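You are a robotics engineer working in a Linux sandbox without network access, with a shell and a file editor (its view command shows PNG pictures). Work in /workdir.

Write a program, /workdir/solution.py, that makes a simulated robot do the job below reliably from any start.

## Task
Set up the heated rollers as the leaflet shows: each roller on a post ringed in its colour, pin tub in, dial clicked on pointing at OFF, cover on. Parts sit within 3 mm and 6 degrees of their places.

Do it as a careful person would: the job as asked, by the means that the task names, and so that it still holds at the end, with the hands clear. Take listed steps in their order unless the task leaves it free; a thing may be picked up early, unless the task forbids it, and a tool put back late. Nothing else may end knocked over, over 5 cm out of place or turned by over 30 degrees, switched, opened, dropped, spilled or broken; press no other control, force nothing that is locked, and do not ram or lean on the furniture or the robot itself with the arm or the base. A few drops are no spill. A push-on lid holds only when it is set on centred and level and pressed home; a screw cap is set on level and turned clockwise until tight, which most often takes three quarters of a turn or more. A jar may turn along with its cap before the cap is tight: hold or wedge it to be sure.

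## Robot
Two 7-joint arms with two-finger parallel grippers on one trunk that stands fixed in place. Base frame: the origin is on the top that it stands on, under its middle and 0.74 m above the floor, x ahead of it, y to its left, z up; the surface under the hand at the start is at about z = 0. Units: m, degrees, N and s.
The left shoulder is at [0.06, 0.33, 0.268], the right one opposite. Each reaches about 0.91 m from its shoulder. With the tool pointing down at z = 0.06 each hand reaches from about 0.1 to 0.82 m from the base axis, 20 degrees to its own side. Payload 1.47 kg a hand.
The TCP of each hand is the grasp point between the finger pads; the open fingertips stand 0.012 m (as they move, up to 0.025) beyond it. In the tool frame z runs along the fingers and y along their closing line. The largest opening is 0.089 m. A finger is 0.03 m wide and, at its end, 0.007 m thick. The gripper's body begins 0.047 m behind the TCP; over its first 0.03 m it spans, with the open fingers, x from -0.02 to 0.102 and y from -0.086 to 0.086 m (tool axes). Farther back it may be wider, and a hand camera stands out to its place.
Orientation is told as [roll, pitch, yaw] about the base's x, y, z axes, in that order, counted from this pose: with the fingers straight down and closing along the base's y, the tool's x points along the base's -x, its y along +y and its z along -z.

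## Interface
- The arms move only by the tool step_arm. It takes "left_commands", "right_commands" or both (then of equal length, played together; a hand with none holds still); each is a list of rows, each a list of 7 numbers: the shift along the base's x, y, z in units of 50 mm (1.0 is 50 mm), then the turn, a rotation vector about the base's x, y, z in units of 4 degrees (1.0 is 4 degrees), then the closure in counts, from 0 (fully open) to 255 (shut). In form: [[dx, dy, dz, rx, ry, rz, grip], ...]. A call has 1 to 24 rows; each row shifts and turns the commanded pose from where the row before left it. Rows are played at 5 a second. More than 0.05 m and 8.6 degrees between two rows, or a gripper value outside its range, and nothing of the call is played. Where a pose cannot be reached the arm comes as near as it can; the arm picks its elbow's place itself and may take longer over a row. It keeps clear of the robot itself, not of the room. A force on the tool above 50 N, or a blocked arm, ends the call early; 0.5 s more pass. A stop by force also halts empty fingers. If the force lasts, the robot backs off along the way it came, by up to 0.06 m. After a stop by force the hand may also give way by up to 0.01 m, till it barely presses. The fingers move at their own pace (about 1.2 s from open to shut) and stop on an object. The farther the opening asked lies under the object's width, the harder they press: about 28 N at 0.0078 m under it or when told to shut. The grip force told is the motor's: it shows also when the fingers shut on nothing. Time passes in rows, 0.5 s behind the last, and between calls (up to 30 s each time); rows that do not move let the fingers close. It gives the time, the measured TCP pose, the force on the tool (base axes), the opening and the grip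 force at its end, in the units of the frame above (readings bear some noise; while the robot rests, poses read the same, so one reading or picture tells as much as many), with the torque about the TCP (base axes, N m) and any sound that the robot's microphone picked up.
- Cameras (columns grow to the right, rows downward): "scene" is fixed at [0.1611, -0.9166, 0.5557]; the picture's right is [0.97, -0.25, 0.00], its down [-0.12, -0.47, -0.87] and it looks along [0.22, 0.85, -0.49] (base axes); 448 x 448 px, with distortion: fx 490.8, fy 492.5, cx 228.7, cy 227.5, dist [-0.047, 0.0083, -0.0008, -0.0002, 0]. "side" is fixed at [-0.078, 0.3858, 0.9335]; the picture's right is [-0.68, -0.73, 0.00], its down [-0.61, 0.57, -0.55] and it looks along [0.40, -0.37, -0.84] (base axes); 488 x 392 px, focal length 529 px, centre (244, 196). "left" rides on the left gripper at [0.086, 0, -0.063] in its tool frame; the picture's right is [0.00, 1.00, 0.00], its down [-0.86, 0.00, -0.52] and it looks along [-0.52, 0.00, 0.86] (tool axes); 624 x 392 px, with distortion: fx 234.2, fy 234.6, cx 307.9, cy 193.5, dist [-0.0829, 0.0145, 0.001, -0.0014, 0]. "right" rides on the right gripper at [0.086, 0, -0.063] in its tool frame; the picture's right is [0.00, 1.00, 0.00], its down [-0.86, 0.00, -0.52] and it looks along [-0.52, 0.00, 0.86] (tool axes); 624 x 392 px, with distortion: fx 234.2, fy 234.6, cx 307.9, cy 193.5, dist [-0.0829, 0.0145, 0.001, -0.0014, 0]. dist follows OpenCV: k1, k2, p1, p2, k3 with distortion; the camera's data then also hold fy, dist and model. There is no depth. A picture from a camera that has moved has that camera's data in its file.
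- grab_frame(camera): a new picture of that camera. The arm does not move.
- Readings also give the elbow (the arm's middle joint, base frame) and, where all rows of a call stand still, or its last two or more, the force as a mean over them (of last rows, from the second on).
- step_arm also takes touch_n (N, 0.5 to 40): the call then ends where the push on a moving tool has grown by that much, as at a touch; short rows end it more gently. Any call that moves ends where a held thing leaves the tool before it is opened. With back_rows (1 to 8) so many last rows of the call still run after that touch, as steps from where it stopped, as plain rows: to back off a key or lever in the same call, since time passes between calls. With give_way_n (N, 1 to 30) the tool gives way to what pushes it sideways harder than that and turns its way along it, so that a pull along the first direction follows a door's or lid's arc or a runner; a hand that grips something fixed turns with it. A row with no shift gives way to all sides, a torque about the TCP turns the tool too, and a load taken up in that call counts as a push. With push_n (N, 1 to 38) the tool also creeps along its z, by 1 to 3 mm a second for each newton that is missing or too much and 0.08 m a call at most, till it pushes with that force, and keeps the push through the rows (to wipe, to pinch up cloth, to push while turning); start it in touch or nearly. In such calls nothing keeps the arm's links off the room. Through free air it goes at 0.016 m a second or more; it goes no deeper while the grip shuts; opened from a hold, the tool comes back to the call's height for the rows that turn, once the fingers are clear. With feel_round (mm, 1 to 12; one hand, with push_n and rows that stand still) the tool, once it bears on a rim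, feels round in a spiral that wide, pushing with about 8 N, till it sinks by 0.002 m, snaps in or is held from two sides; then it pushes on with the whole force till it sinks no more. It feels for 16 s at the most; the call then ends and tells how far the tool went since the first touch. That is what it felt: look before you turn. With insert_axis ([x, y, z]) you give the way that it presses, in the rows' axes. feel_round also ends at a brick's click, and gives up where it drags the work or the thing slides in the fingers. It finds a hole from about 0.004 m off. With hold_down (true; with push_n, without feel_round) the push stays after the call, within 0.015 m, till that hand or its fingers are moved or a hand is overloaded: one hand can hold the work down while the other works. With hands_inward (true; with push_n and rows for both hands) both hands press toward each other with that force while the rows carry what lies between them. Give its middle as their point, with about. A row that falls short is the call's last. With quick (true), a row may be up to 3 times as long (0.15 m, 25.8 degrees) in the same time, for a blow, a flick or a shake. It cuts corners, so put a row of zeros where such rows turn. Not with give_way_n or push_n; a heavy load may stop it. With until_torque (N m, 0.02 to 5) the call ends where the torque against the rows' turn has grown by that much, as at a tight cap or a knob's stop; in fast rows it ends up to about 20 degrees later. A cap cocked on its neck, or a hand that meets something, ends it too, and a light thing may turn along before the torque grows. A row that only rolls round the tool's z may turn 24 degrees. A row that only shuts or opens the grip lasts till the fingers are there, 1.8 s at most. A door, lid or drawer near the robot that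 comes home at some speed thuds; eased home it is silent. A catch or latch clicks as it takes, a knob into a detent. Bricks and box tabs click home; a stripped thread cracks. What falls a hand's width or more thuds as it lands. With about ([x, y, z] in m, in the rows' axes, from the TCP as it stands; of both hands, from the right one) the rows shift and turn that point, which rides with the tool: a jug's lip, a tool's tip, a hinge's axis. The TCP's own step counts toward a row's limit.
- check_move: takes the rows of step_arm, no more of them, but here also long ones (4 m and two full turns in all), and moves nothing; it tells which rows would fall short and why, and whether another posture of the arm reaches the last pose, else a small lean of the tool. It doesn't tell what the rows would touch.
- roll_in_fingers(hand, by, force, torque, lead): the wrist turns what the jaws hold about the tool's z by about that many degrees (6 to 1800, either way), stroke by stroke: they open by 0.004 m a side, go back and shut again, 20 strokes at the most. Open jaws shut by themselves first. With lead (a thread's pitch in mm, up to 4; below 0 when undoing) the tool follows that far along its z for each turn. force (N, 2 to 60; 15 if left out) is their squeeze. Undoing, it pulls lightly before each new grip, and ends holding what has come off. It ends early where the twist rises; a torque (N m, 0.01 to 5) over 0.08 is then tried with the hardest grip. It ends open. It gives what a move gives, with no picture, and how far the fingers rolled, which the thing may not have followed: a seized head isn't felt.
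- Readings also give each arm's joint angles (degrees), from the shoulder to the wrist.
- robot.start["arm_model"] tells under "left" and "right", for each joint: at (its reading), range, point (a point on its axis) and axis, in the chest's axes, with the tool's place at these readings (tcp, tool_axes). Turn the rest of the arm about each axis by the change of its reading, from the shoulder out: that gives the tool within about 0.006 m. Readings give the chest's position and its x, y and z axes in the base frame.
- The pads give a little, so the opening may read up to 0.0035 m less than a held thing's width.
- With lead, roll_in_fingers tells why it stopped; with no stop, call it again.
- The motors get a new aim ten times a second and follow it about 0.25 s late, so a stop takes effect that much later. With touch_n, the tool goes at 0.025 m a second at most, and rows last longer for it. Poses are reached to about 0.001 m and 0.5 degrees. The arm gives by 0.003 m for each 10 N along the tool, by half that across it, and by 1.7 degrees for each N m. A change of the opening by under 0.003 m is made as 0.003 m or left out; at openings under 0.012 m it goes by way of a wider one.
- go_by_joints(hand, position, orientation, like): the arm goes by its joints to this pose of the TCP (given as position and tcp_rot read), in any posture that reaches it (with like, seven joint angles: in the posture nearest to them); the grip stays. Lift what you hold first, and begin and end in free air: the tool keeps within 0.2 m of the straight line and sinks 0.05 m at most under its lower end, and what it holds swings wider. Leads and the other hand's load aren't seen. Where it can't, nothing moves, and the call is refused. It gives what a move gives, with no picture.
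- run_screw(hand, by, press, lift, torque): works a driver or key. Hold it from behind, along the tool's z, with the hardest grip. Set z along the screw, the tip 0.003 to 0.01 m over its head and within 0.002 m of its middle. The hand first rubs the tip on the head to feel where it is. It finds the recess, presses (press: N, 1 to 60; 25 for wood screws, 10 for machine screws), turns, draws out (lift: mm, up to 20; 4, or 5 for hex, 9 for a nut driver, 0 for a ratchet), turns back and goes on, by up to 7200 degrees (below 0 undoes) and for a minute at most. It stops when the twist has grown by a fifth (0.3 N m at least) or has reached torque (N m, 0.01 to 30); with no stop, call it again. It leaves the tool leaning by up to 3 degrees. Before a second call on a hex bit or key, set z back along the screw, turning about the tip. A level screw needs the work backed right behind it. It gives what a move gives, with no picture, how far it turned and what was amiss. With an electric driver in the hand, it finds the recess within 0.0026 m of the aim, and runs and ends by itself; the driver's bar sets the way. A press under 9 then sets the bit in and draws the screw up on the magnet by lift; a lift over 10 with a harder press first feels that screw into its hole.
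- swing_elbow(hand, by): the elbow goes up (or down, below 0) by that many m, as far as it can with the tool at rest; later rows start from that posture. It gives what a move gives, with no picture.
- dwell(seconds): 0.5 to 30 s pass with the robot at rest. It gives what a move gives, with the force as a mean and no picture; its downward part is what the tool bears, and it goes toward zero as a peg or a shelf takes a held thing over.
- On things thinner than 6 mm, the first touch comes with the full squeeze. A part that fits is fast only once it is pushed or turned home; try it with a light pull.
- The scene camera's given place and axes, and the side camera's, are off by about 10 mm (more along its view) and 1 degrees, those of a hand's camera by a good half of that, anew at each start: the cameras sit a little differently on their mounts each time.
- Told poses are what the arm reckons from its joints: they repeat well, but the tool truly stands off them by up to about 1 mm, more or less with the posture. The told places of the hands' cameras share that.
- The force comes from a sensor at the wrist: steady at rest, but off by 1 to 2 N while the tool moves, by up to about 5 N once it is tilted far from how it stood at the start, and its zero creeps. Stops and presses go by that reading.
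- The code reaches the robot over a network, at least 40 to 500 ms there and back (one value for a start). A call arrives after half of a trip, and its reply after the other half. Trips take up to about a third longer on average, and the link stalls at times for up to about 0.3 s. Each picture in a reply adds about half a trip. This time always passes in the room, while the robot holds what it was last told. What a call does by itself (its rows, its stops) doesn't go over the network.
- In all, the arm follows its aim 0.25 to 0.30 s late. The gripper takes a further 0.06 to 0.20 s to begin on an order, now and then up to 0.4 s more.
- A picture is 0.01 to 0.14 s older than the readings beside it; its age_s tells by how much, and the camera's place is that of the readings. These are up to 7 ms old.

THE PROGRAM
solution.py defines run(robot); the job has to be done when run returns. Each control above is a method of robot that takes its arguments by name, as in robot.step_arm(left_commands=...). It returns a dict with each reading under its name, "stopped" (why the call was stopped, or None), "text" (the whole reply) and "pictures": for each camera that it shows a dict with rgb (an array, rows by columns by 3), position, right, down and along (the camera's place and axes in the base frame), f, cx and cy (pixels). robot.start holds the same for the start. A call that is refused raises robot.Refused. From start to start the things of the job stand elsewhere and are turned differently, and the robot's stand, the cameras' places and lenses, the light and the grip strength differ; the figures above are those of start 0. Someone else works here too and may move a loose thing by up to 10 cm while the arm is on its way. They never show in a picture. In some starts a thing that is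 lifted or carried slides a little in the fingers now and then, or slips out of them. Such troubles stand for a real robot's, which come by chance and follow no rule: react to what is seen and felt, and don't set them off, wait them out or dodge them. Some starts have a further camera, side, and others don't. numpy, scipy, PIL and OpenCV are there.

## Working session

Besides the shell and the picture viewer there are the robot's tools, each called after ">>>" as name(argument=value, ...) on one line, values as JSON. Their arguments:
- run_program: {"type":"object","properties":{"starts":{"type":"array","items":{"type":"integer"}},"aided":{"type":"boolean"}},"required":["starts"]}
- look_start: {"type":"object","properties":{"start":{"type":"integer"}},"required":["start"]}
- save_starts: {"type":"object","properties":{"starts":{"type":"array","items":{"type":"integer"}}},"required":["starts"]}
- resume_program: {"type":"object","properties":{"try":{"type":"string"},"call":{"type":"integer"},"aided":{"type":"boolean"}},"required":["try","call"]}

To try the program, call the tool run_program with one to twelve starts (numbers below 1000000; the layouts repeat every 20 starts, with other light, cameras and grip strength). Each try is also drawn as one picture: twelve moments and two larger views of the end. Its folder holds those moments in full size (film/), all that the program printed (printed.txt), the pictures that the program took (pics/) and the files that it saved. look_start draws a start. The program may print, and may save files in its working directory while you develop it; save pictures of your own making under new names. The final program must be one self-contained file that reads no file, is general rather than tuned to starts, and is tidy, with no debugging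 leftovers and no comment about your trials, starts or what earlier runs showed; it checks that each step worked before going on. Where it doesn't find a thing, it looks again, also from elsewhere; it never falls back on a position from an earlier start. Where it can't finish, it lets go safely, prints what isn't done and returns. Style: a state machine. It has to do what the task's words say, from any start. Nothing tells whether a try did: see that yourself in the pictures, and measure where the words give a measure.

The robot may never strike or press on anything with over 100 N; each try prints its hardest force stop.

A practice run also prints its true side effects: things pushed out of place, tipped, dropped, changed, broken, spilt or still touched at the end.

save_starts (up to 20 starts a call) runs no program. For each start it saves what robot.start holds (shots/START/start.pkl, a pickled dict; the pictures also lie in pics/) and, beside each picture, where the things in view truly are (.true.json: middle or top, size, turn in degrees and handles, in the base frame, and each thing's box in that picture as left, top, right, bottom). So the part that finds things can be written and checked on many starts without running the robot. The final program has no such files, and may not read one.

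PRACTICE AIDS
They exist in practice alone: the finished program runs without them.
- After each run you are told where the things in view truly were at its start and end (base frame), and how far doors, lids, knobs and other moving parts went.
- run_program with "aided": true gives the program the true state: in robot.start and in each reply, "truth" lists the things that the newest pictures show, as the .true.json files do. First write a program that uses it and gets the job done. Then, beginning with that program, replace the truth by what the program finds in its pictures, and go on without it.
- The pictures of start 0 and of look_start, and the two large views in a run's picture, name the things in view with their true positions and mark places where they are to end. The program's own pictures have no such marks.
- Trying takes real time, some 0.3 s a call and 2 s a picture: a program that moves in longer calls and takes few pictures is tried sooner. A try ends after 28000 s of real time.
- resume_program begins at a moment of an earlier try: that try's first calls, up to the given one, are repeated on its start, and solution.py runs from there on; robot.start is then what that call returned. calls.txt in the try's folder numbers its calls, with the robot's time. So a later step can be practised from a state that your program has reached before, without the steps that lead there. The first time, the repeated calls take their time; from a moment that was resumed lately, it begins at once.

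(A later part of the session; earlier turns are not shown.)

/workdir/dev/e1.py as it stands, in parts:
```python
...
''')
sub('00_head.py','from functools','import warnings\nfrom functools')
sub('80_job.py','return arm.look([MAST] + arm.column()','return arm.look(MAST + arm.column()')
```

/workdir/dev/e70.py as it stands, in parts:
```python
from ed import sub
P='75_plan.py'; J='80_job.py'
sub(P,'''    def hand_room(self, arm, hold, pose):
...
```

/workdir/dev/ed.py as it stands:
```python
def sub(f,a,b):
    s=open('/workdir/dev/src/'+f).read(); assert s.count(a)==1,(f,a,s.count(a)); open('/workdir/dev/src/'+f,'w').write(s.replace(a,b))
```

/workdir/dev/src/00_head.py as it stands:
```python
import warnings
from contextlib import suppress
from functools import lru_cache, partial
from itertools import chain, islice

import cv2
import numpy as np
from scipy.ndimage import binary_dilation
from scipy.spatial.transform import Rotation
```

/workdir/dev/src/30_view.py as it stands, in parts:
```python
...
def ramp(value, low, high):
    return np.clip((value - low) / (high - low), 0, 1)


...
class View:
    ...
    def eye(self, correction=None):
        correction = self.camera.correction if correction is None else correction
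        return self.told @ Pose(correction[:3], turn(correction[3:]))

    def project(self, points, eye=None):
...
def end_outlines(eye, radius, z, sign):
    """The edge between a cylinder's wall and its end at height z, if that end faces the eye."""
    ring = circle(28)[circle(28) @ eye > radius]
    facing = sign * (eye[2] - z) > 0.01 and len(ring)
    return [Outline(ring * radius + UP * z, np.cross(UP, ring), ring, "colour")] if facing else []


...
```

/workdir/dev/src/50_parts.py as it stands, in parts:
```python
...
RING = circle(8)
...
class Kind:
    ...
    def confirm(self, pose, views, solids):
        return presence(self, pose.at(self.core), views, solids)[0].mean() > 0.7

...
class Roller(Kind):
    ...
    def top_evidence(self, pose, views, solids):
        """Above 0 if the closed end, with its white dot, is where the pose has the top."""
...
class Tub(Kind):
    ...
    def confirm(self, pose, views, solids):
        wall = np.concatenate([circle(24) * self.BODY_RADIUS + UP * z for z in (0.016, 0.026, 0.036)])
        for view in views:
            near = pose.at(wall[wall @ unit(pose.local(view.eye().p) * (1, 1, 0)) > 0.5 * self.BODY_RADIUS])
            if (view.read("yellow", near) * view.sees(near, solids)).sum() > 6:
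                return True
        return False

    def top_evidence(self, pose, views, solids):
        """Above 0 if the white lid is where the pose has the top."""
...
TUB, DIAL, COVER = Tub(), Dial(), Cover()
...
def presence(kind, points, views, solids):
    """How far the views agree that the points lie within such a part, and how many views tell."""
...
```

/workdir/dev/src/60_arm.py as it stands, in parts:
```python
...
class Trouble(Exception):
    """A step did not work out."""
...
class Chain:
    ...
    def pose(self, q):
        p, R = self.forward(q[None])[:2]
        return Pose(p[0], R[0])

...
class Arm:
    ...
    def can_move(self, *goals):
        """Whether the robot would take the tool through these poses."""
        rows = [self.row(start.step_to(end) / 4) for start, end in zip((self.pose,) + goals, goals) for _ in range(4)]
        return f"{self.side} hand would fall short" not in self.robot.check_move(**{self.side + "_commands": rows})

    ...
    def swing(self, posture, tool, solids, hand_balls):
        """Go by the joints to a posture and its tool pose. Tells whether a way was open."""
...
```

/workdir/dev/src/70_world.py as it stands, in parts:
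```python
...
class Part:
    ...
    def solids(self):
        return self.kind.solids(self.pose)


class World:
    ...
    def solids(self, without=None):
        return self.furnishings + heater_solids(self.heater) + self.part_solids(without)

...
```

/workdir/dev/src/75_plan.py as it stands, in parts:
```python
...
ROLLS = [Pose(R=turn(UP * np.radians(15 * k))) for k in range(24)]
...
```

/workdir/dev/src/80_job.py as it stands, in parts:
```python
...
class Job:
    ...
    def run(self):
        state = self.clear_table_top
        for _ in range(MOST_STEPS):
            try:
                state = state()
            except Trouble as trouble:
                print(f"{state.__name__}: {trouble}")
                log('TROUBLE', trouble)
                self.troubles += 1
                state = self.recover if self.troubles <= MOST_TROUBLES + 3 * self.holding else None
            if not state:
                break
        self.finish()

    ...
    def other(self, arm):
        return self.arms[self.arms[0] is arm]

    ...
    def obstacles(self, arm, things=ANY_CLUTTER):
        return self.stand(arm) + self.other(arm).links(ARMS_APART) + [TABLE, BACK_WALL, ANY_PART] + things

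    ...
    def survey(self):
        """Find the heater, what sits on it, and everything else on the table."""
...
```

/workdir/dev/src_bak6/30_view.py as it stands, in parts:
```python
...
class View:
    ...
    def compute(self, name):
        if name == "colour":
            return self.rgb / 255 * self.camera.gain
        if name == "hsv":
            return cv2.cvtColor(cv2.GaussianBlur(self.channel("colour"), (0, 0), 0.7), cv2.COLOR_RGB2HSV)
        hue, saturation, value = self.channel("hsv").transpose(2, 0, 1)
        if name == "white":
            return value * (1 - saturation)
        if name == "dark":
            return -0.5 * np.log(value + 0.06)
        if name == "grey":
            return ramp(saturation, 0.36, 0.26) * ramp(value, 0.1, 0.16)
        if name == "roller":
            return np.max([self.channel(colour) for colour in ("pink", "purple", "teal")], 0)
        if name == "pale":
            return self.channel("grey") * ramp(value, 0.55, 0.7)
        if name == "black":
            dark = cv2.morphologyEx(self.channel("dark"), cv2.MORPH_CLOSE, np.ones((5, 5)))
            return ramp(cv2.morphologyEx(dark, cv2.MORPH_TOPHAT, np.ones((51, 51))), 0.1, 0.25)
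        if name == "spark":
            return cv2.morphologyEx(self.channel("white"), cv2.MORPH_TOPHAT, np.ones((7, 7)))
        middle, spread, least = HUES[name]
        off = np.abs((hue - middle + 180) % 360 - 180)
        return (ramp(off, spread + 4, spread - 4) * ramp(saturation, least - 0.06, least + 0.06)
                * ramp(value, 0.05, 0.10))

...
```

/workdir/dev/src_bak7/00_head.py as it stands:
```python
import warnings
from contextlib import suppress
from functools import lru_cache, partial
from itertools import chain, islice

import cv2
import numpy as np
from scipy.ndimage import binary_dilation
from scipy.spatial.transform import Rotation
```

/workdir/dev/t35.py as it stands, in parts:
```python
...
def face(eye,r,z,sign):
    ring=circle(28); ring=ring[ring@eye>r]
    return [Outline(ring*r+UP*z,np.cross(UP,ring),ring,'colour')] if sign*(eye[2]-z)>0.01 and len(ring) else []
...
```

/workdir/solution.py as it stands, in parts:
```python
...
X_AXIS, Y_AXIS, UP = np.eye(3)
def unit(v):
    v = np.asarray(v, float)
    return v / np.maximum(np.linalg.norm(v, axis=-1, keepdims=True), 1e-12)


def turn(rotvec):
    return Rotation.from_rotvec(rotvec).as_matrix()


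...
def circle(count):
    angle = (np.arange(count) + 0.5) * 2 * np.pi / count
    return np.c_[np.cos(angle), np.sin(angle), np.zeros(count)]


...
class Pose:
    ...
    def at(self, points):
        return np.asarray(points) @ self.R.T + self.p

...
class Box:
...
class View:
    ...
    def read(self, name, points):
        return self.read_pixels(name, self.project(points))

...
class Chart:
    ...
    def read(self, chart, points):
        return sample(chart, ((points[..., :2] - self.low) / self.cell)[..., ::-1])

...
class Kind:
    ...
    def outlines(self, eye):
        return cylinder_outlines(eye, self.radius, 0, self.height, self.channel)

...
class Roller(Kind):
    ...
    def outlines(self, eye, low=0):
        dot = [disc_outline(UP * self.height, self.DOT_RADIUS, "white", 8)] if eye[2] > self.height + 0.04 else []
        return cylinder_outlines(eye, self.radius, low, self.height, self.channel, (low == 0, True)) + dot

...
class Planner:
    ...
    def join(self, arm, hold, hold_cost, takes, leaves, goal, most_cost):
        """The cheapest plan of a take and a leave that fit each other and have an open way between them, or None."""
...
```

```bash
cd /workdir/dev; sed -n '1,316p' src/30_view.py
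```

```text
# ---------------------------------------------------------------- pictures

# Each colour's hue with its spread, and the saturations from which it counts at all and in full; glare pales some.
HUES = {"pink": (336, 19, 0.18, 0.30), "purple": (266, 24, 0.22, 0.34), "teal": (181, 24, 0.20, 0.32),
        "yellow": (45, 10, 0.54, 0.66), "wood": (29, 13, 0.19, 0.31), "blue": (220, 15, 0.49, 0.61)}
GLARE_HUES = {"pink": (320, 30, 0.07, 0.13), "purple": (268, 16, 0.16, 0.23)}
LEVELS = 160


def ramp(value, low, high):
    return np.clip((value - low) / (high - low), 0, 1)


def neutral_gain(pictures):
    """Channel gains that turn the pale parts of these pictures grey."""
    pixels = np.concatenate([picture["rgb"][::3, ::3].reshape(-1, 3) for picture in pictures]) / 255
    top = pixels.max(1)
    pale = pixels[(top > 0.5) & (top < 0.98) & (top - pixels.min(1) < 0.25 * top)]
    if len(pale) < 100:
        return np.ones(3)
    return 1 / np.median(pale / pale.mean(1, keepdims=True), axis=0)


class Camera:
    """What is learnt about one hand camera: its colour cast and how it truly sits on its mount."""

    def __init__(self, gain):
        self.gain = gain
        self.correction = np.zeros(6)
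        self.calibrated = False


class View:
    """One picture of a hand camera. tool is the TCP's pose; links are the robot's solids that may show in it."""

    def __init__(self, picture, camera, tool, opening, links=()):
        self.camera, self.tool, self.opening, self.links = camera, tool, opening, links
        self.rgb = np.ascontiguousarray(picture["rgb"], np.uint8)
        axes = np.c_[picture["right"], picture["down"], picture["along"]]
        self.told = Pose(picture["position"], Rotation.from_matrix(axes).as_matrix())
        self.focal = np.array([picture["f"], picture.get("fy", picture["f"])], float)
        self.centre = np.array([picture["cx"], picture["cy"]], float)
        self.dist = np.array(picture.get("dist", np.zeros(5)), float)
        self.size = np.array(self.rgb.shape[1::-1])
        self.cache = {}

    def eye(self, correction=None):
        correction = self.camera.correction if correction is None else correction
        return self.told @ Pose(correction[:3], turn(correction[3:]))

    def project(self, points, eye=None):
        q = (eye or self.eye()).local(points)
        depth = np.maximum(q[..., 2], 1e-3)
        x, y = q[..., 0] / depth, q[..., 1] / depth
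        k1, k2, p1, p2, k3 = self.dist
        r = np.minimum(x * x + y * y, 4.0)
        bend = 1 + r * (k1 + r * (k2 + r * k3))
        return np.stack([x * bend + 2 * p1 * x * y + p2 * (r + 2 * x * x),
                         y * bend + p1 * (r + 2 * y * y) + 2 * p2 * x * y], -1) * self.focal + self.centre

    def on_level(self, pixels, z):
        """Where the pixels' lines of sight meet the height z."""
        matrix = np.array([[self.focal[0], 0, self.centre[0]], [0, self.focal[1], self.centre[1]], [0, 0, 1]])
        plain = cv2.undistortPoints(np.array(pixels, float).reshape(-1, 1, 2), matrix, self.dist).reshape(-1, 2)
        eye = self.eye()
        rays = np.c_[plain, np.ones(len(plain))] @ eye.R.T
        return eye.p + rays * ((z - eye.p[2]) / np.minimum(rays[:, 2], -1e-3))[:, None]

    def channel(self, name):
        """The picture of one quality of the pixels, in LEVELS steps to 1."""
        if name not in self.cache:
            self.cache[name] = np.uint8(np.clip(self.compute(name) * LEVELS + 0.5, 0, 255))
        return self.cache[name]

    def compute(self, name):
        if name == "roller":
            return np.max([self.channel(colour) for colour in ("pink", "purple", "teal")], 0) / LEVELS
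        if name == "black":
            dark = cv2.morphologyEx(self.channel("dark"), cv2.MORPH_CLOSE, np.ones((5, 5)))
            return ramp(cv2.morphologyEx(dark, cv2.MORPH_TOPHAT, np.ones((51, 51))) / LEVELS, 0.1, 0.25)
        if name == "spark":
            return cv2.morphologyEx(self.channel("white"), cv2.MORPH_TOPHAT, np.ones((7, 7))) / LEVELS
        colours = cv2.GaussianBlur(self.rgb * np.float32(self.camera.gain / 255), (0, 0), 0.7)
        hue, saturation, value = cv2.split(cv2.cvtColor(colours, cv2.COLOR_RGB2HSV))
        if name == "white":
            return value * (1 - saturation)
        if name == "dark":
            return -0.5 * np.log((value + 0.06) / 1.2)
        if name == "grey":
            return ramp(saturation, 0.36, 0.26) * ramp(value, 0.1, 0.16)
        if name == "pale":
            return ramp(saturation, 0.36, 0.26) * ramp(value, 0.55, 0.7)

        def likeness(middle, spread, least, most):
            return ramp(np.abs((hue - middle + 180) % 360 - 180), spread + 4, spread - 4) * ramp(saturation, least, most)

        plain = likeness(*HUES[name]) * ramp(value, 0.05, 0.10)
        return np.maximum(plain, likeness(*GLARE_HUES[name]) * ramp(value, 0.72, 0.84)) if name in GLARE_HUES else plain

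    def free(self):
        """255 where the picture is neither hidden by the robot nor at its border."""
        key = ("free", self.camera.calibrated)
        if key not in self.cache:
            rows, columns = self.size[::-1] // 8
            ground = self.on_level(grid(np.arange(rows), np.arange(columns))[:, ::-1] * 8 + 3.5, 0)
            hidden = np.zeros(len(ground), bool)
            for link in self.links:
                hidden |= crosses(link, ground, self.eye().p, 0)
            mask = cv2.resize(np.uint8(~hidden).reshape(rows, columns), tuple(self.size), 0, 0, 0, cv2.INTER_NEAREST)
            for solid in finger_solids(self.opening) + PALM_SOLIDS:
                pixels = np.clip(self.project(self.tool.at(solid.corners())), -2000, 2000)
                cv2.fillConvexPoly(mask, cv2.convexHull(np.round(pixels).astype(np.int32)), 0)
            width = 5 if self.camera.calibrated else 41
            mask = cv2.erode(mask, np.ones((width, width), np.uint8))
            mask[:3], mask[-3:], mask[:, :3], mask[:, -3:] = 0, 0, 0, 0
            self.cache[key] = mask * 255
        return self.cache[key]

    def is_free(self, pixels):
        return sample(self.free(), pixels) > 252

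    def read_pixels(self, name, pixels):
        """A channel's values at these pixels; with "colour", their red, green and blue."""
        if name == "colour":
            return sample(self.rgb, pixels) * (self.camera.gain / 255)
        return sample(self.channel(name), pixels) / np.float32(LEVELS)

    def read(self, name, points):
        return self.read_pixels(name, self.project(points))

    def sees(self, points, solids=(), margin=0.0005):
        """Which points lie in the picture with none of the solids before them."""
        seen = self.is_free(self.project(points))
        eye = self.eye().p
        for solid in solids:
            index = np.flatnonzero(seen)
            if len(index):
                seen[index] = ~crosses(solid, points[index], eye, margin)
        return seen


def crosses(solid, points, eye, margin):
    """Whether the lines from the points to the eye pass through the solid."""
    start, end = solid.pose.local(points), solid.pose.local(eye)
    along = end - start
    along[np.abs(along) < 1e-9] = 1e-9
    round_solid = isinstance(solid, Cylinder)
    half = (solid.half[[0, 0, 1]] if round_solid else solid.half) + margin
    first, second = (-half - start) / along, (half - start) / along
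    enter, leave = np.minimum(first, second).max(1), np.maximum(first, second).min(1)
    if round_solid:
        a, b = (along[:, :2] ** 2).sum(1), (along[:, :2] * start[:, :2]).sum(1)
        root = np.sqrt(np.maximum(b * b - a * ((start[:, :2] ** 2).sum(1) - half[0] ** 2), 0))
        enter, leave = np.maximum(enter, (-b - root) / a), np.minimum(leave, (-b + root) / a)
    return np.maximum(enter, 0.002 / np.linalg.norm(along, axis=1)) < np.minimum(leave, 1)


def sample(image, pixels):
    flat = np.clip(pixels.reshape(-1, 2), -9, 9999).astype(np.float32)
    count = len(flat)
    flat = np.concatenate([flat, np.zeros((1024 - count % 1024, 2), np.float32)]).reshape(-1, 1024, 2)
    values = cv2.remap(image, flat, None, cv2.INTER_LINEAR, borderMode=cv2.BORDER_REPLICATE)
    return values.reshape((-1,) + image.shape[2:])[:count].reshape(pixels.shape[:-1] + image.shape[2:])


class Outline:
    """Points on a thing's edge in its own frame, with the edge's direction, the way out of it,
    and the channel that is higher inside than outside; with "colour", any change across the edge counts."""

    def __init__(self, points, tangents, outward, channel):
        self.points, self.channel = points, channel
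        self.tangents = np.broadcast_to(tangents, points.shape)
        self.outward = np.broadcast_to(outward, points.shape)


def disc_outline(centre, radius, channel, count=24):
    ring = circle(count)
    return Outline(centre + ring * radius, np.cross(UP, ring), ring, channel)


def line_outline(start, end, outward, channel, count):
    share = np.linspace(0.06, 0.94, count)[:, None]
    return Outline(start + share * (end - start), unit(end - start), np.array(outward, float), channel)


def cylinder_outlines(eye, radius, low, high, channel, ends=(True, True), bevel=0.001):
    """The silhouette of a cylinder on the z axis as seen from eye."""
    ring = circle(28)
    facing, distance = ring @ eye > radius, np.hypot(eye[0], eye[1])
    outlines = []
    for z, sign, wanted in ((low, -1, ends[0]), (high, 1, ends[1])):
        rim = ring[facing != (sign * (eye[2] - z) > 0)]
        if wanted and len(rim):
            from_side = np.abs(rim @ eye - radius)[:, None] > abs(eye[2] - z)
            points = rim * radius + UP * z - bevel * np.where(from_side, rim, sign * UP)
            outlines.append(Outline(points, np.cross(UP, rim), rim + sign * UP, channel))
    if distance > radius * 1.05:
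        for sign in (-1, 1):
            side = turn(UP * sign * np.arccos(radius / distance)) @ unit([eye[0], eye[1], 0])
            count = int(np.clip((high - low) / 0.005, 3, 12))
            outlines.append(line_outline(side * radius + UP * low, side * radius + UP * high, side, channel, count))
    return outlines


def end_outlines(eye, radius, z, sign):
    """The edge between a cylinder's wall and its end at height z, if that end faces the eye."""
    ring = circle(28)[circle(28) @ eye > radius]
    facing = sign * (eye[2] - z) > 0.01 and len(ring)
    return [Outline(ring * radius + UP * z, np.cross(UP, ring), ring, "colour")] if facing else []


def box_outlines(eye, low, high, channel, spacing=0.004):
    """The silhouette of an upright box as seen from eye."""
    bounds = np.array([low, high], float)
    outlines = []
    for i, j, k in ((0, 1, 2), (1, 2, 0), (2, 0, 1)):
        for side_i, side_j in grid((0, 1), (0, 1)):
            outward, start = np.zeros(3), bounds[0].copy()
            outward[[i, j]] = 2 * side_i - 1, 2 * side_j - 1
            start[[i, j]] = bounds[side_i, i], bounds[side_j, j]
            facing = (eye - start) * outward > 0
            if facing[i] != facing[j]:
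                end = start.copy()
                end[k] = bounds[1, k]
                outlines.append(line_outline(start, end, outward, channel, int((end[k] - start[k]) / spacing) + 1))
    return outlines


def rectangle_outlines(frame, half, channel):
    """The edges of a rectangle that lies in the frame's x-y plane."""
    outlines = []
    for i, sign in grid((0, 1), (-1, 1)):
        outward, along = frame.R[:, i] * sign, frame.R[:, 1 - i] * half[1 - i]
        middle = frame.p + outward * half[i]
        outlines.append(line_outline(middle - along, middle + along, outward, channel, 24))
    return outlines


class Silhouette:
    """The points of a thing's outlines that a view should show, with their pixels and the way out across them."""

    def __init__(self, view, pose, outlines, solids=()):
        self.view = view
        points, tangents, outward = (np.concatenate([getattr(o, name) for o in outlines])
                                     for name in ("points", "tangents", "outward"))
        seen = view.sees(pose.at(points), solids)
        self.points, self.channels = points[seen], np.concatenate([[o.channel] * len(o.points) for o in outlines])[seen]
        self.least = np.where(np.isin(self.channels, list(HUES)), 0.35, 0.07)
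        self.pixels, ahead, beyond = view.project(pose.at([points, points + 1e-4 * tangents, points + 1e-4 * outward]))[:, seen]
        self.normals = unit((ahead - self.pixels)[:, ::-1] * (1, -1))
        self.normals *= np.where(((beyond - self.pixels) * self.normals).sum(1) < 0, -1, 1)[:, None]

    def drop(self, pixels, gap):
        """How much each point's channel falls across its row of pixels, from gap inside to gap outside."""
        drop, out = np.zeros(pixels.shape[:2]), gap * self.normals[:, None]
        for name in np.unique(self.channels):
            own = self.channels == name
            inside, outside = self.view.read_pixels(name, np.array([pixels[own] - out[own], pixels[own] + out[own]]))
            if name == "colour":
                drop[own] = np.linalg.norm(inside - outside, axis=2) / np.sqrt((inside + outside).sum(2) + 0.5)
            else:
                drop[own] = inside - outside
        return drop

    def contrast(self, points, gap):
        """How sharp the outline is in the picture, for each of several places of its points."""
        drop = self.drop(self.view.project(points).transpose(1, 0, 2), gap)
        return np.clip(drop / (2.5 * self.least[:, None]), -0.5, 1).sum(0)


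def search(pose, outlines, views, steps, solids=(), pivot=None, gap=1.5):
    """The pose at which the views show the sharpest outline, of those that these steps of the pivot give."""
    frame = pose @ (pivot or Pose(R=pose.R.T))
    turns, scores = turn(steps[:, 3:]), -0.01 * np.linalg.norm(steps, axis=1)
    for view in views:
        silhouette = Silhouette(view, pose, outlines(pose.local(view.eye().p)), solids)
        points = frame.local(pose.at(silhouette.points))
        scores += silhouette.contrast(frame.at(points @ turns.transpose(0, 2, 1) + steps[:, None, :3]), gap)
    best = scores.argmax()
    return frame @ Pose(steps[best, :3], turns[best]) @ frame.inverse() @ pose


def span(half, step):
    return np.arange(-half, half + step / 2, step)


class Edges:
    """Where a view shows the edges that a thing at this pose should have, searched within reach pixels."""

    def __init__(self, view, pose, outlines, reach, solids=()):
        silhouette = Silhouette(view, pose, outlines, solids)
        points, pixels, normals = silhouette.points, silhouette.pixels, silhouette.normals
        self.view, self.expected = view, len(points)

        offsets = span(reach, 0.5)
        drop = sum(silhouette.drop(pixels[:, None] + offsets[:, None] * normals[:, None], gap) for gap in (1, 1.5))
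        best = np.argmax(drop * (1 - 0.4 * (offsets / reach) ** 2), 1)
        strong = drop[np.arange(len(best)), best] / 2 > silhouette.least

        # The colour's change across the edge, summed up, places it to a fraction of a pixel.
        found = offsets[best]
        for _ in range(2):
            across = found[:, None] + span(2.25, 0.5)
            colours = view.read_pixels("colour", pixels[:, None] + across[..., None] * normals[:, None])
            outside = colours[:, -2:].mean(1, keepdims=True)
            change = colours[:, :2].mean(1, keepdims=True) - outside
            share = ((colours - outside) * change).sum(2) / ((change ** 2).sum(2) + 1e-6)
            found = found + np.clip(0.5 * share.sum(1) - 2.5, -1, 1)
        good = strong & view.is_free(pixels + (found[:, None] + 1) * normals)
        self.points, self.normals = points[good], normals[good]
        self.targets = ((pixels * normals).sum(1) + found)[good]

    def misfit(self, pose, eye=None):
        return (self.view.project(pose.at(self.points), eye) * self.normals).sum(1) - self.targets
```

```bash
cd /workdir/dev; cat > build.py <<'E'
import sys,glob,re
out=''.join(open(f).read() for f in sorted(glob.glob('/workdir/dev/src/*.py'))).rstrip()+'\n'
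if not sys.argv[1:]: out=re.sub(r'(?m)^ *(log\(|d = ).*\n','',out)
for extra in sys.argv[1:]: out+='\n\n'+open('/workdir/dev/'+extra).read()
open('/workdir/solution.py','w').write(out); compile(out,'solution.py','exec'); print(len(out.splitlines()),'lines')
E
python - <<'E'
from ed import sub
sub('00_head.py','import warnings\n','''"""Sets up the heated rollers: each roller on a post of its colour, pin tub in, dial clicked on at OFF, cover on.

The two hand cameras find the heater, the parts and the furnishings by fitting their outlines. For each part a
planner picks the arm and the hold; the part and the heater are then measured again from close by, and the part is
lowered home by touch and looked at. Job, at the end of the file, is the state machine:

    survey -> choose -> approach -> grasp -> carry -> align -> insert (-> point_dial -> click) -> release -> choose

A part that can't go straight to its seat is first put down elsewhere (set_aside). Before and after the cover,
inspect checks the heater from all round. A step that fails leads by way of recover to a new survey.
"""

import warnings
''')
sub('80_job.py','''            except Trouble as trouble:
                print(f"{state.__name__}: {trouble}")''','''            except (Trouble, ValueError) as trouble:  # ValueError comes from a fit that has nothing to go by.
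                print(f"{state.__name__}: {trouble}")''')
E
python build.py; cd ..; python - <<'E'
import ast,re,collections
s=open('solution.py').read(); t=ast.parse(s)
defs=set(); uses=collections.Counter()
for n in ast.walk(t):
    if isinstance(n,(ast.FunctionDef,ast.ClassDef)): defs.add(n.name)
    elif isinstance(n,ast.Name): (defs.add(n.id) if isinstance(n.ctx,ast.Store) else uses.update([n.id]))
    elif isinstance(n,ast.Attribute): (defs.add(n.attr) if isinstance(n.ctx,ast.Store) else uses.update([n.attr]))
    elif isinstance(n,ast.alias): defs.add(n.asname or n.name)
print('unused',sorted(d for d in defs if not uses[d] and not d.startswith('__')))
for f in ast.walk(t):
    if isinstance(f,ast.FunctionDef):
        loads={n.id for n in ast.walk(f) if isinstance(n,ast.Name) and isinstance(n.ctx,ast.Load)}
        st={n.id for n in ast.walk(f) if isinstance(n,ast.Name) and isinstance(n.ctx,ast.Store)}|{a.arg for a in f.args.args}
        u=st-loads-{'self','_'}
        if u: print(f.name,f.lineno,u)
print([ (i+1,len(l)) for i,l in enumerate(s.splitlines()) if len(l)>120])
print('log' , re.findall(r'.*\blog\(.*',s))
for m in re.finditer(r'(\n+)# -------.*',s): print(len(m.group(1)),m.group(0).strip()[60:])
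E
```

```text
2287 lines
unused ['_']
top_pattern 855 {'level', 'views', 'chart'}
find_mark 862 {'views', 'solids'}
doubt 1020 {'view'}
top_evidence 1030 {'pose', 'views', 'solids'}
find_mark 1033 {'views', 'solids'}
[(343, 121), (497, 128), (768, 122), (887, 123), (964, 131), (969, 128), (1131, 124), (1135, 123), (1277, 121), (1400, 123), (1466, 121), (1547, 126), (1559, 123), (1597, 123), (1714, 123), (1914, 128)]
log ['            return -0.5 * np.log((value + 0.06) / 1.2)']
2 ------ geometry
3 ------ the gripper's shape
3 ------ pictures
3 ------ the heater
3 ------ what else stands on the table
3 ------ the parts
3 ------ the arms
3 ------ what is known of the table
4 ------ planning
2 ------ the job
```

```bash
cd /workdir/dev; python - <<'E'
s=open('build.py').read()
s=s.replace("out=''.join(open(f).read() for f in sorted(glob.glob('/workdir/dev/src/*.py'))).rstrip()+'\\n'","out='\\n\\n\\n'.join(open(f).read().strip() for f in sorted(glob.glob('/workdir/dev/src/*.py')))+'\\n'")
open('build.py','w').write(s)
E
awk 'length>120{print FILENAME": "$0}' src/*.py | grep -v 'log('
```

```text
src/30_view.py:             return ramp(np.abs((hue - middle + 180) % 360 - 180), spread + 4, spread - 4) * ramp(saturation, least, most)
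src/30_view.py:         self.pixels, ahead, beyond = view.project(pose.at([points, points + 1e-4 * tangents, points + 1e-4 * outward]))[:, seen]
src/45_room.py:     return [Box(pose, np.r_[-half, 0], np.r_[half, top]), Box(pose, np.r_[0.03 - half, 0], np.r_[half - 0.03, cloth_top])]
src/50_parts.py:                 + end_outlines(eye, self.radius - 0.0007, self.height, 1) + end_outlines(eye, self.radius - 0.0003, 0, -1))
src/50_parts.py:         blank = np.array([point for point in np.r_[RING * 0.006, circle(16) * 0.012] if point[0] < 0.002 or abs(point[1]) > 0.006])
src/50_parts.py:         return presence(self, pose.at(self.core), views, solids)[0].mean() > 0.55 and self.top_evidence(pose, views, solids) > 0
src/50_parts.py:     tilts = [np.eye(3)] + [turn(axis * np.radians(tilt)) for tilt in (20, 40, 60, 75, 90) for axis in circle(tilt // 4 + 2)]
src/50_parts.py:     scores = np.transpose([filled[np.ravel_multi_index((cells + core).T, shape, mode="clip")].mean(0) for core in offsets])
src/60_arm.py:         """A cost that is lowest with the elbow up and bent, the wrist unflipped and all joints far from their limits."""
src/60_arm.py:                    and np.linalg.norm(tool.step_to(failed) / np.repeat([0.02, 0.4], 3)) < 1 for failed, q in self.failures)
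src/60_arm.py:             trouble, back = Trouble(f"the {self.side} arm was stopped on its way ({self.stopped})"), start - self.posture
src/70_world.py:         solids += [solid for other in self.parts if other is not part and other.kind is not COVER for solid in other.solids()]
src/70_world.py:         """The loose parts that are wanted next. Any that lie on the heater come first, or the others would hem them in."""
src/70_world.py:         return (fit.support > 0.5 and (part in self.parts or kind.confirm(fit.pose, views, screens)) and marked is not None
src/75_plan.py:             eyes = [end + distance * unit(outward + lift * UP + aside * np.cross(UP, outward)) for aside in (0, 0.5, -0.5)]
src/80_job.py:         if arm.swing(contact.posture, top, self.obstacles(arm, things), hand_balls) and arm.can_move(bend, hover, contact.tool):
```

```bash
cd /workdir/dev; python - <<'E'
from ed import sub
sub('30_view.py','''            return ramp(np.abs((hue - middle + 180) % 360 - 180), spread + 4, spread - 4) * ramp(saturation, least, most)''',
'''            off = np.abs((hue - middle + 180) % 360 - 180)
            return ramp(off, spread + 4, spread - 4) * ramp(saturation, least, most)''')
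sub('30_view.py','''        self.pixels, ahead, beyond = view.project(pose.at([points, points + 1e-4 * tangents, points + 1e-4 * outward]))[:, seen]''',
'''        probes = pose.at([points, points + 1e-4 * tangents, points + 1e-4 * outward])
        self.pixels, ahead, beyond = view.project(probes)[:, seen]''')
sub('45_room.py','''    return [Box(pose, np.r_[-half, 0], np.r_[half, top]), Box(pose, np.r_[0.03 - half, 0], np.r_[half - 0.03, cloth_top])]''',
'''    return [Box(pose, np.r_[-half, 0], np.r_[half, top]),
            Box(pose, np.r_[0.03 - half, 0], np.r_[half - 0.03, cloth_top])]''')
sub('50_parts.py','''                + end_outlines(eye, self.radius - 0.0007, self.height, 1) + end_outlines(eye, self.radius - 0.0003, 0, -1))''',
'''                + end_outlines(eye, self.radius - 0.0007, self.height, 1)
                + end_outlines(eye, self.radius - 0.0003, 0, -1))''')
sub('50_parts.py','''        blank = np.array([point for point in np.r_[RING * 0.006, circle(16) * 0.012] if point[0] < 0.002 or abs(point[1]) > 0.006])''',
'''        face = np.r_[RING * 0.006, circle(16) * 0.012]
        blank = face[(face[:, 0] < 0.002) | (np.abs(face[:, 1]) > 0.006)]''')
sub('50_parts.py','''        return presence(self, pose.at(self.core), views, solids)[0].mean() > 0.55 and self.top_evidence(pose, views, solids) > 0''',
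'''        return (presence(self, pose.at(self.core), views, solids)[0].mean() > 0.55
                and self.top_evidence(pose, views, solids) > 0)''')
sub('50_parts.py','''    tilts = [np.eye(3)] + [turn(axis * np.radians(tilt)) for tilt in (20, 40, 60, 75, 90) for axis in circle(tilt // 4 + 2)]''',
'''    tilts = [np.eye(3)] + [turn(axis * np.radians(tilt))
                           for tilt in (20, 40, 60, 75, 90) for axis in circle(tilt // 4 + 2)]''')
sub('50_parts.py','''    scores = np.transpose([filled[np.ravel_multi_index((cells + core).T, shape, mode="clip")].mean(0) for core in offsets])''',
'''    scores = np.transpose([filled[np.ravel_multi_index((cells + core).T, shape, mode="clip")].mean(0)
                           for core in offsets])''')
sub('60_arm.py','''"""A cost that is lowest with the elbow up and bent, the wrist unflipped and all joints far from their limits."""''',
'''"""A cost that is lowest with the elbow up and bent, the wrist unflipped and no joint near its limits."""''')
sub('60_arm.py','''< 1 for failed, q in self.failures)''','''< 1
                   for failed, q in self.failures)''')
sub('60_arm.py','''            trouble, back = Trouble(f"the {self.side} arm was stopped on its way ({self.stopped})"), start - self.posture
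''','''            trouble = Trouble(f"the {self.side} arm was stopped on its way ({self.stopped})")
            back = start - self.posture
''')
sub('70_world.py','''        solids += [solid for other in self.parts if other is not part and other.kind is not COVER for solid in other.solids()]''',
'''        solids += [solid for other in self.parts if other is not part and other.kind is not COVER
                   for solid in other.solids()]''')
sub('70_world.py','''"""The loose parts that are wanted next. Any that lie on the heater come first, or the others would hem them in."""''',
'''"""The loose parts that are wanted next. Any that lie on the heater come first, before they are hemmed in."""''')
sub('70_world.py','''        return (fit.support > 0.5 and (part in self.parts or kind.confirm(fit.pose, views, screens)) and marked is not None
                and np.linalg.norm(off[:3]) < 0.003 and (len(kind.alike) == 24 or abs(off[5]) < np.radians(6)))''',
'''        return (fit.support > 0.5 and (part in self.parts or kind.confirm(fit.pose, views, screens))
                and marked is not None and np.linalg.norm(off[:3]) < 0.003
                and (len(kind.alike) == len(ROLLS) or abs(off[5]) < np.radians(6)))''')
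sub('75_plan.py','''            eyes = [end + distance * unit(outward + lift * UP + aside * np.cross(UP, outward)) for aside in (0, 0.5, -0.5)]''',
'''            eyes = [end + distance * unit(outward + lift * UP + aside * np.cross(UP, outward))
                    for aside in (0, 0.5, -0.5)]''')
sub('80_job.py','''        if arm.swing(contact.posture, top, self.obstacles(arm, things), hand_balls) and arm.can_move(bend, hover, contact.tool):''',
'''        if (arm.swing(contact.posture, top, self.obstacles(arm, things), hand_balls)
                and arm.can_move(bend, hover, contact.tool)):''')
E
awk 'length>120{print FILENAME": "$0}' src/*.py | grep -v 'log('; python build.py; cp ../solution.py final_candidate.py; python build.py debug.py; grep -n 'def can_move' -A5 src/60_arm.py
```

```text
2302 lines
2429 lines
238:    def can_move(self, *goals):
239-        """Whether the robot would take the tool through these poses."""
240-        rows = [self.row(start.step_to(end) / 4) for start, end in zip((self.pose,) + goals, goals) for _ in range(4)]
241-        return f"{self.side} hand would fall short" not in self.robot.check_move(**{self.side + "_commands": rows})
242-
243-    def can_reach(self, tool):
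```

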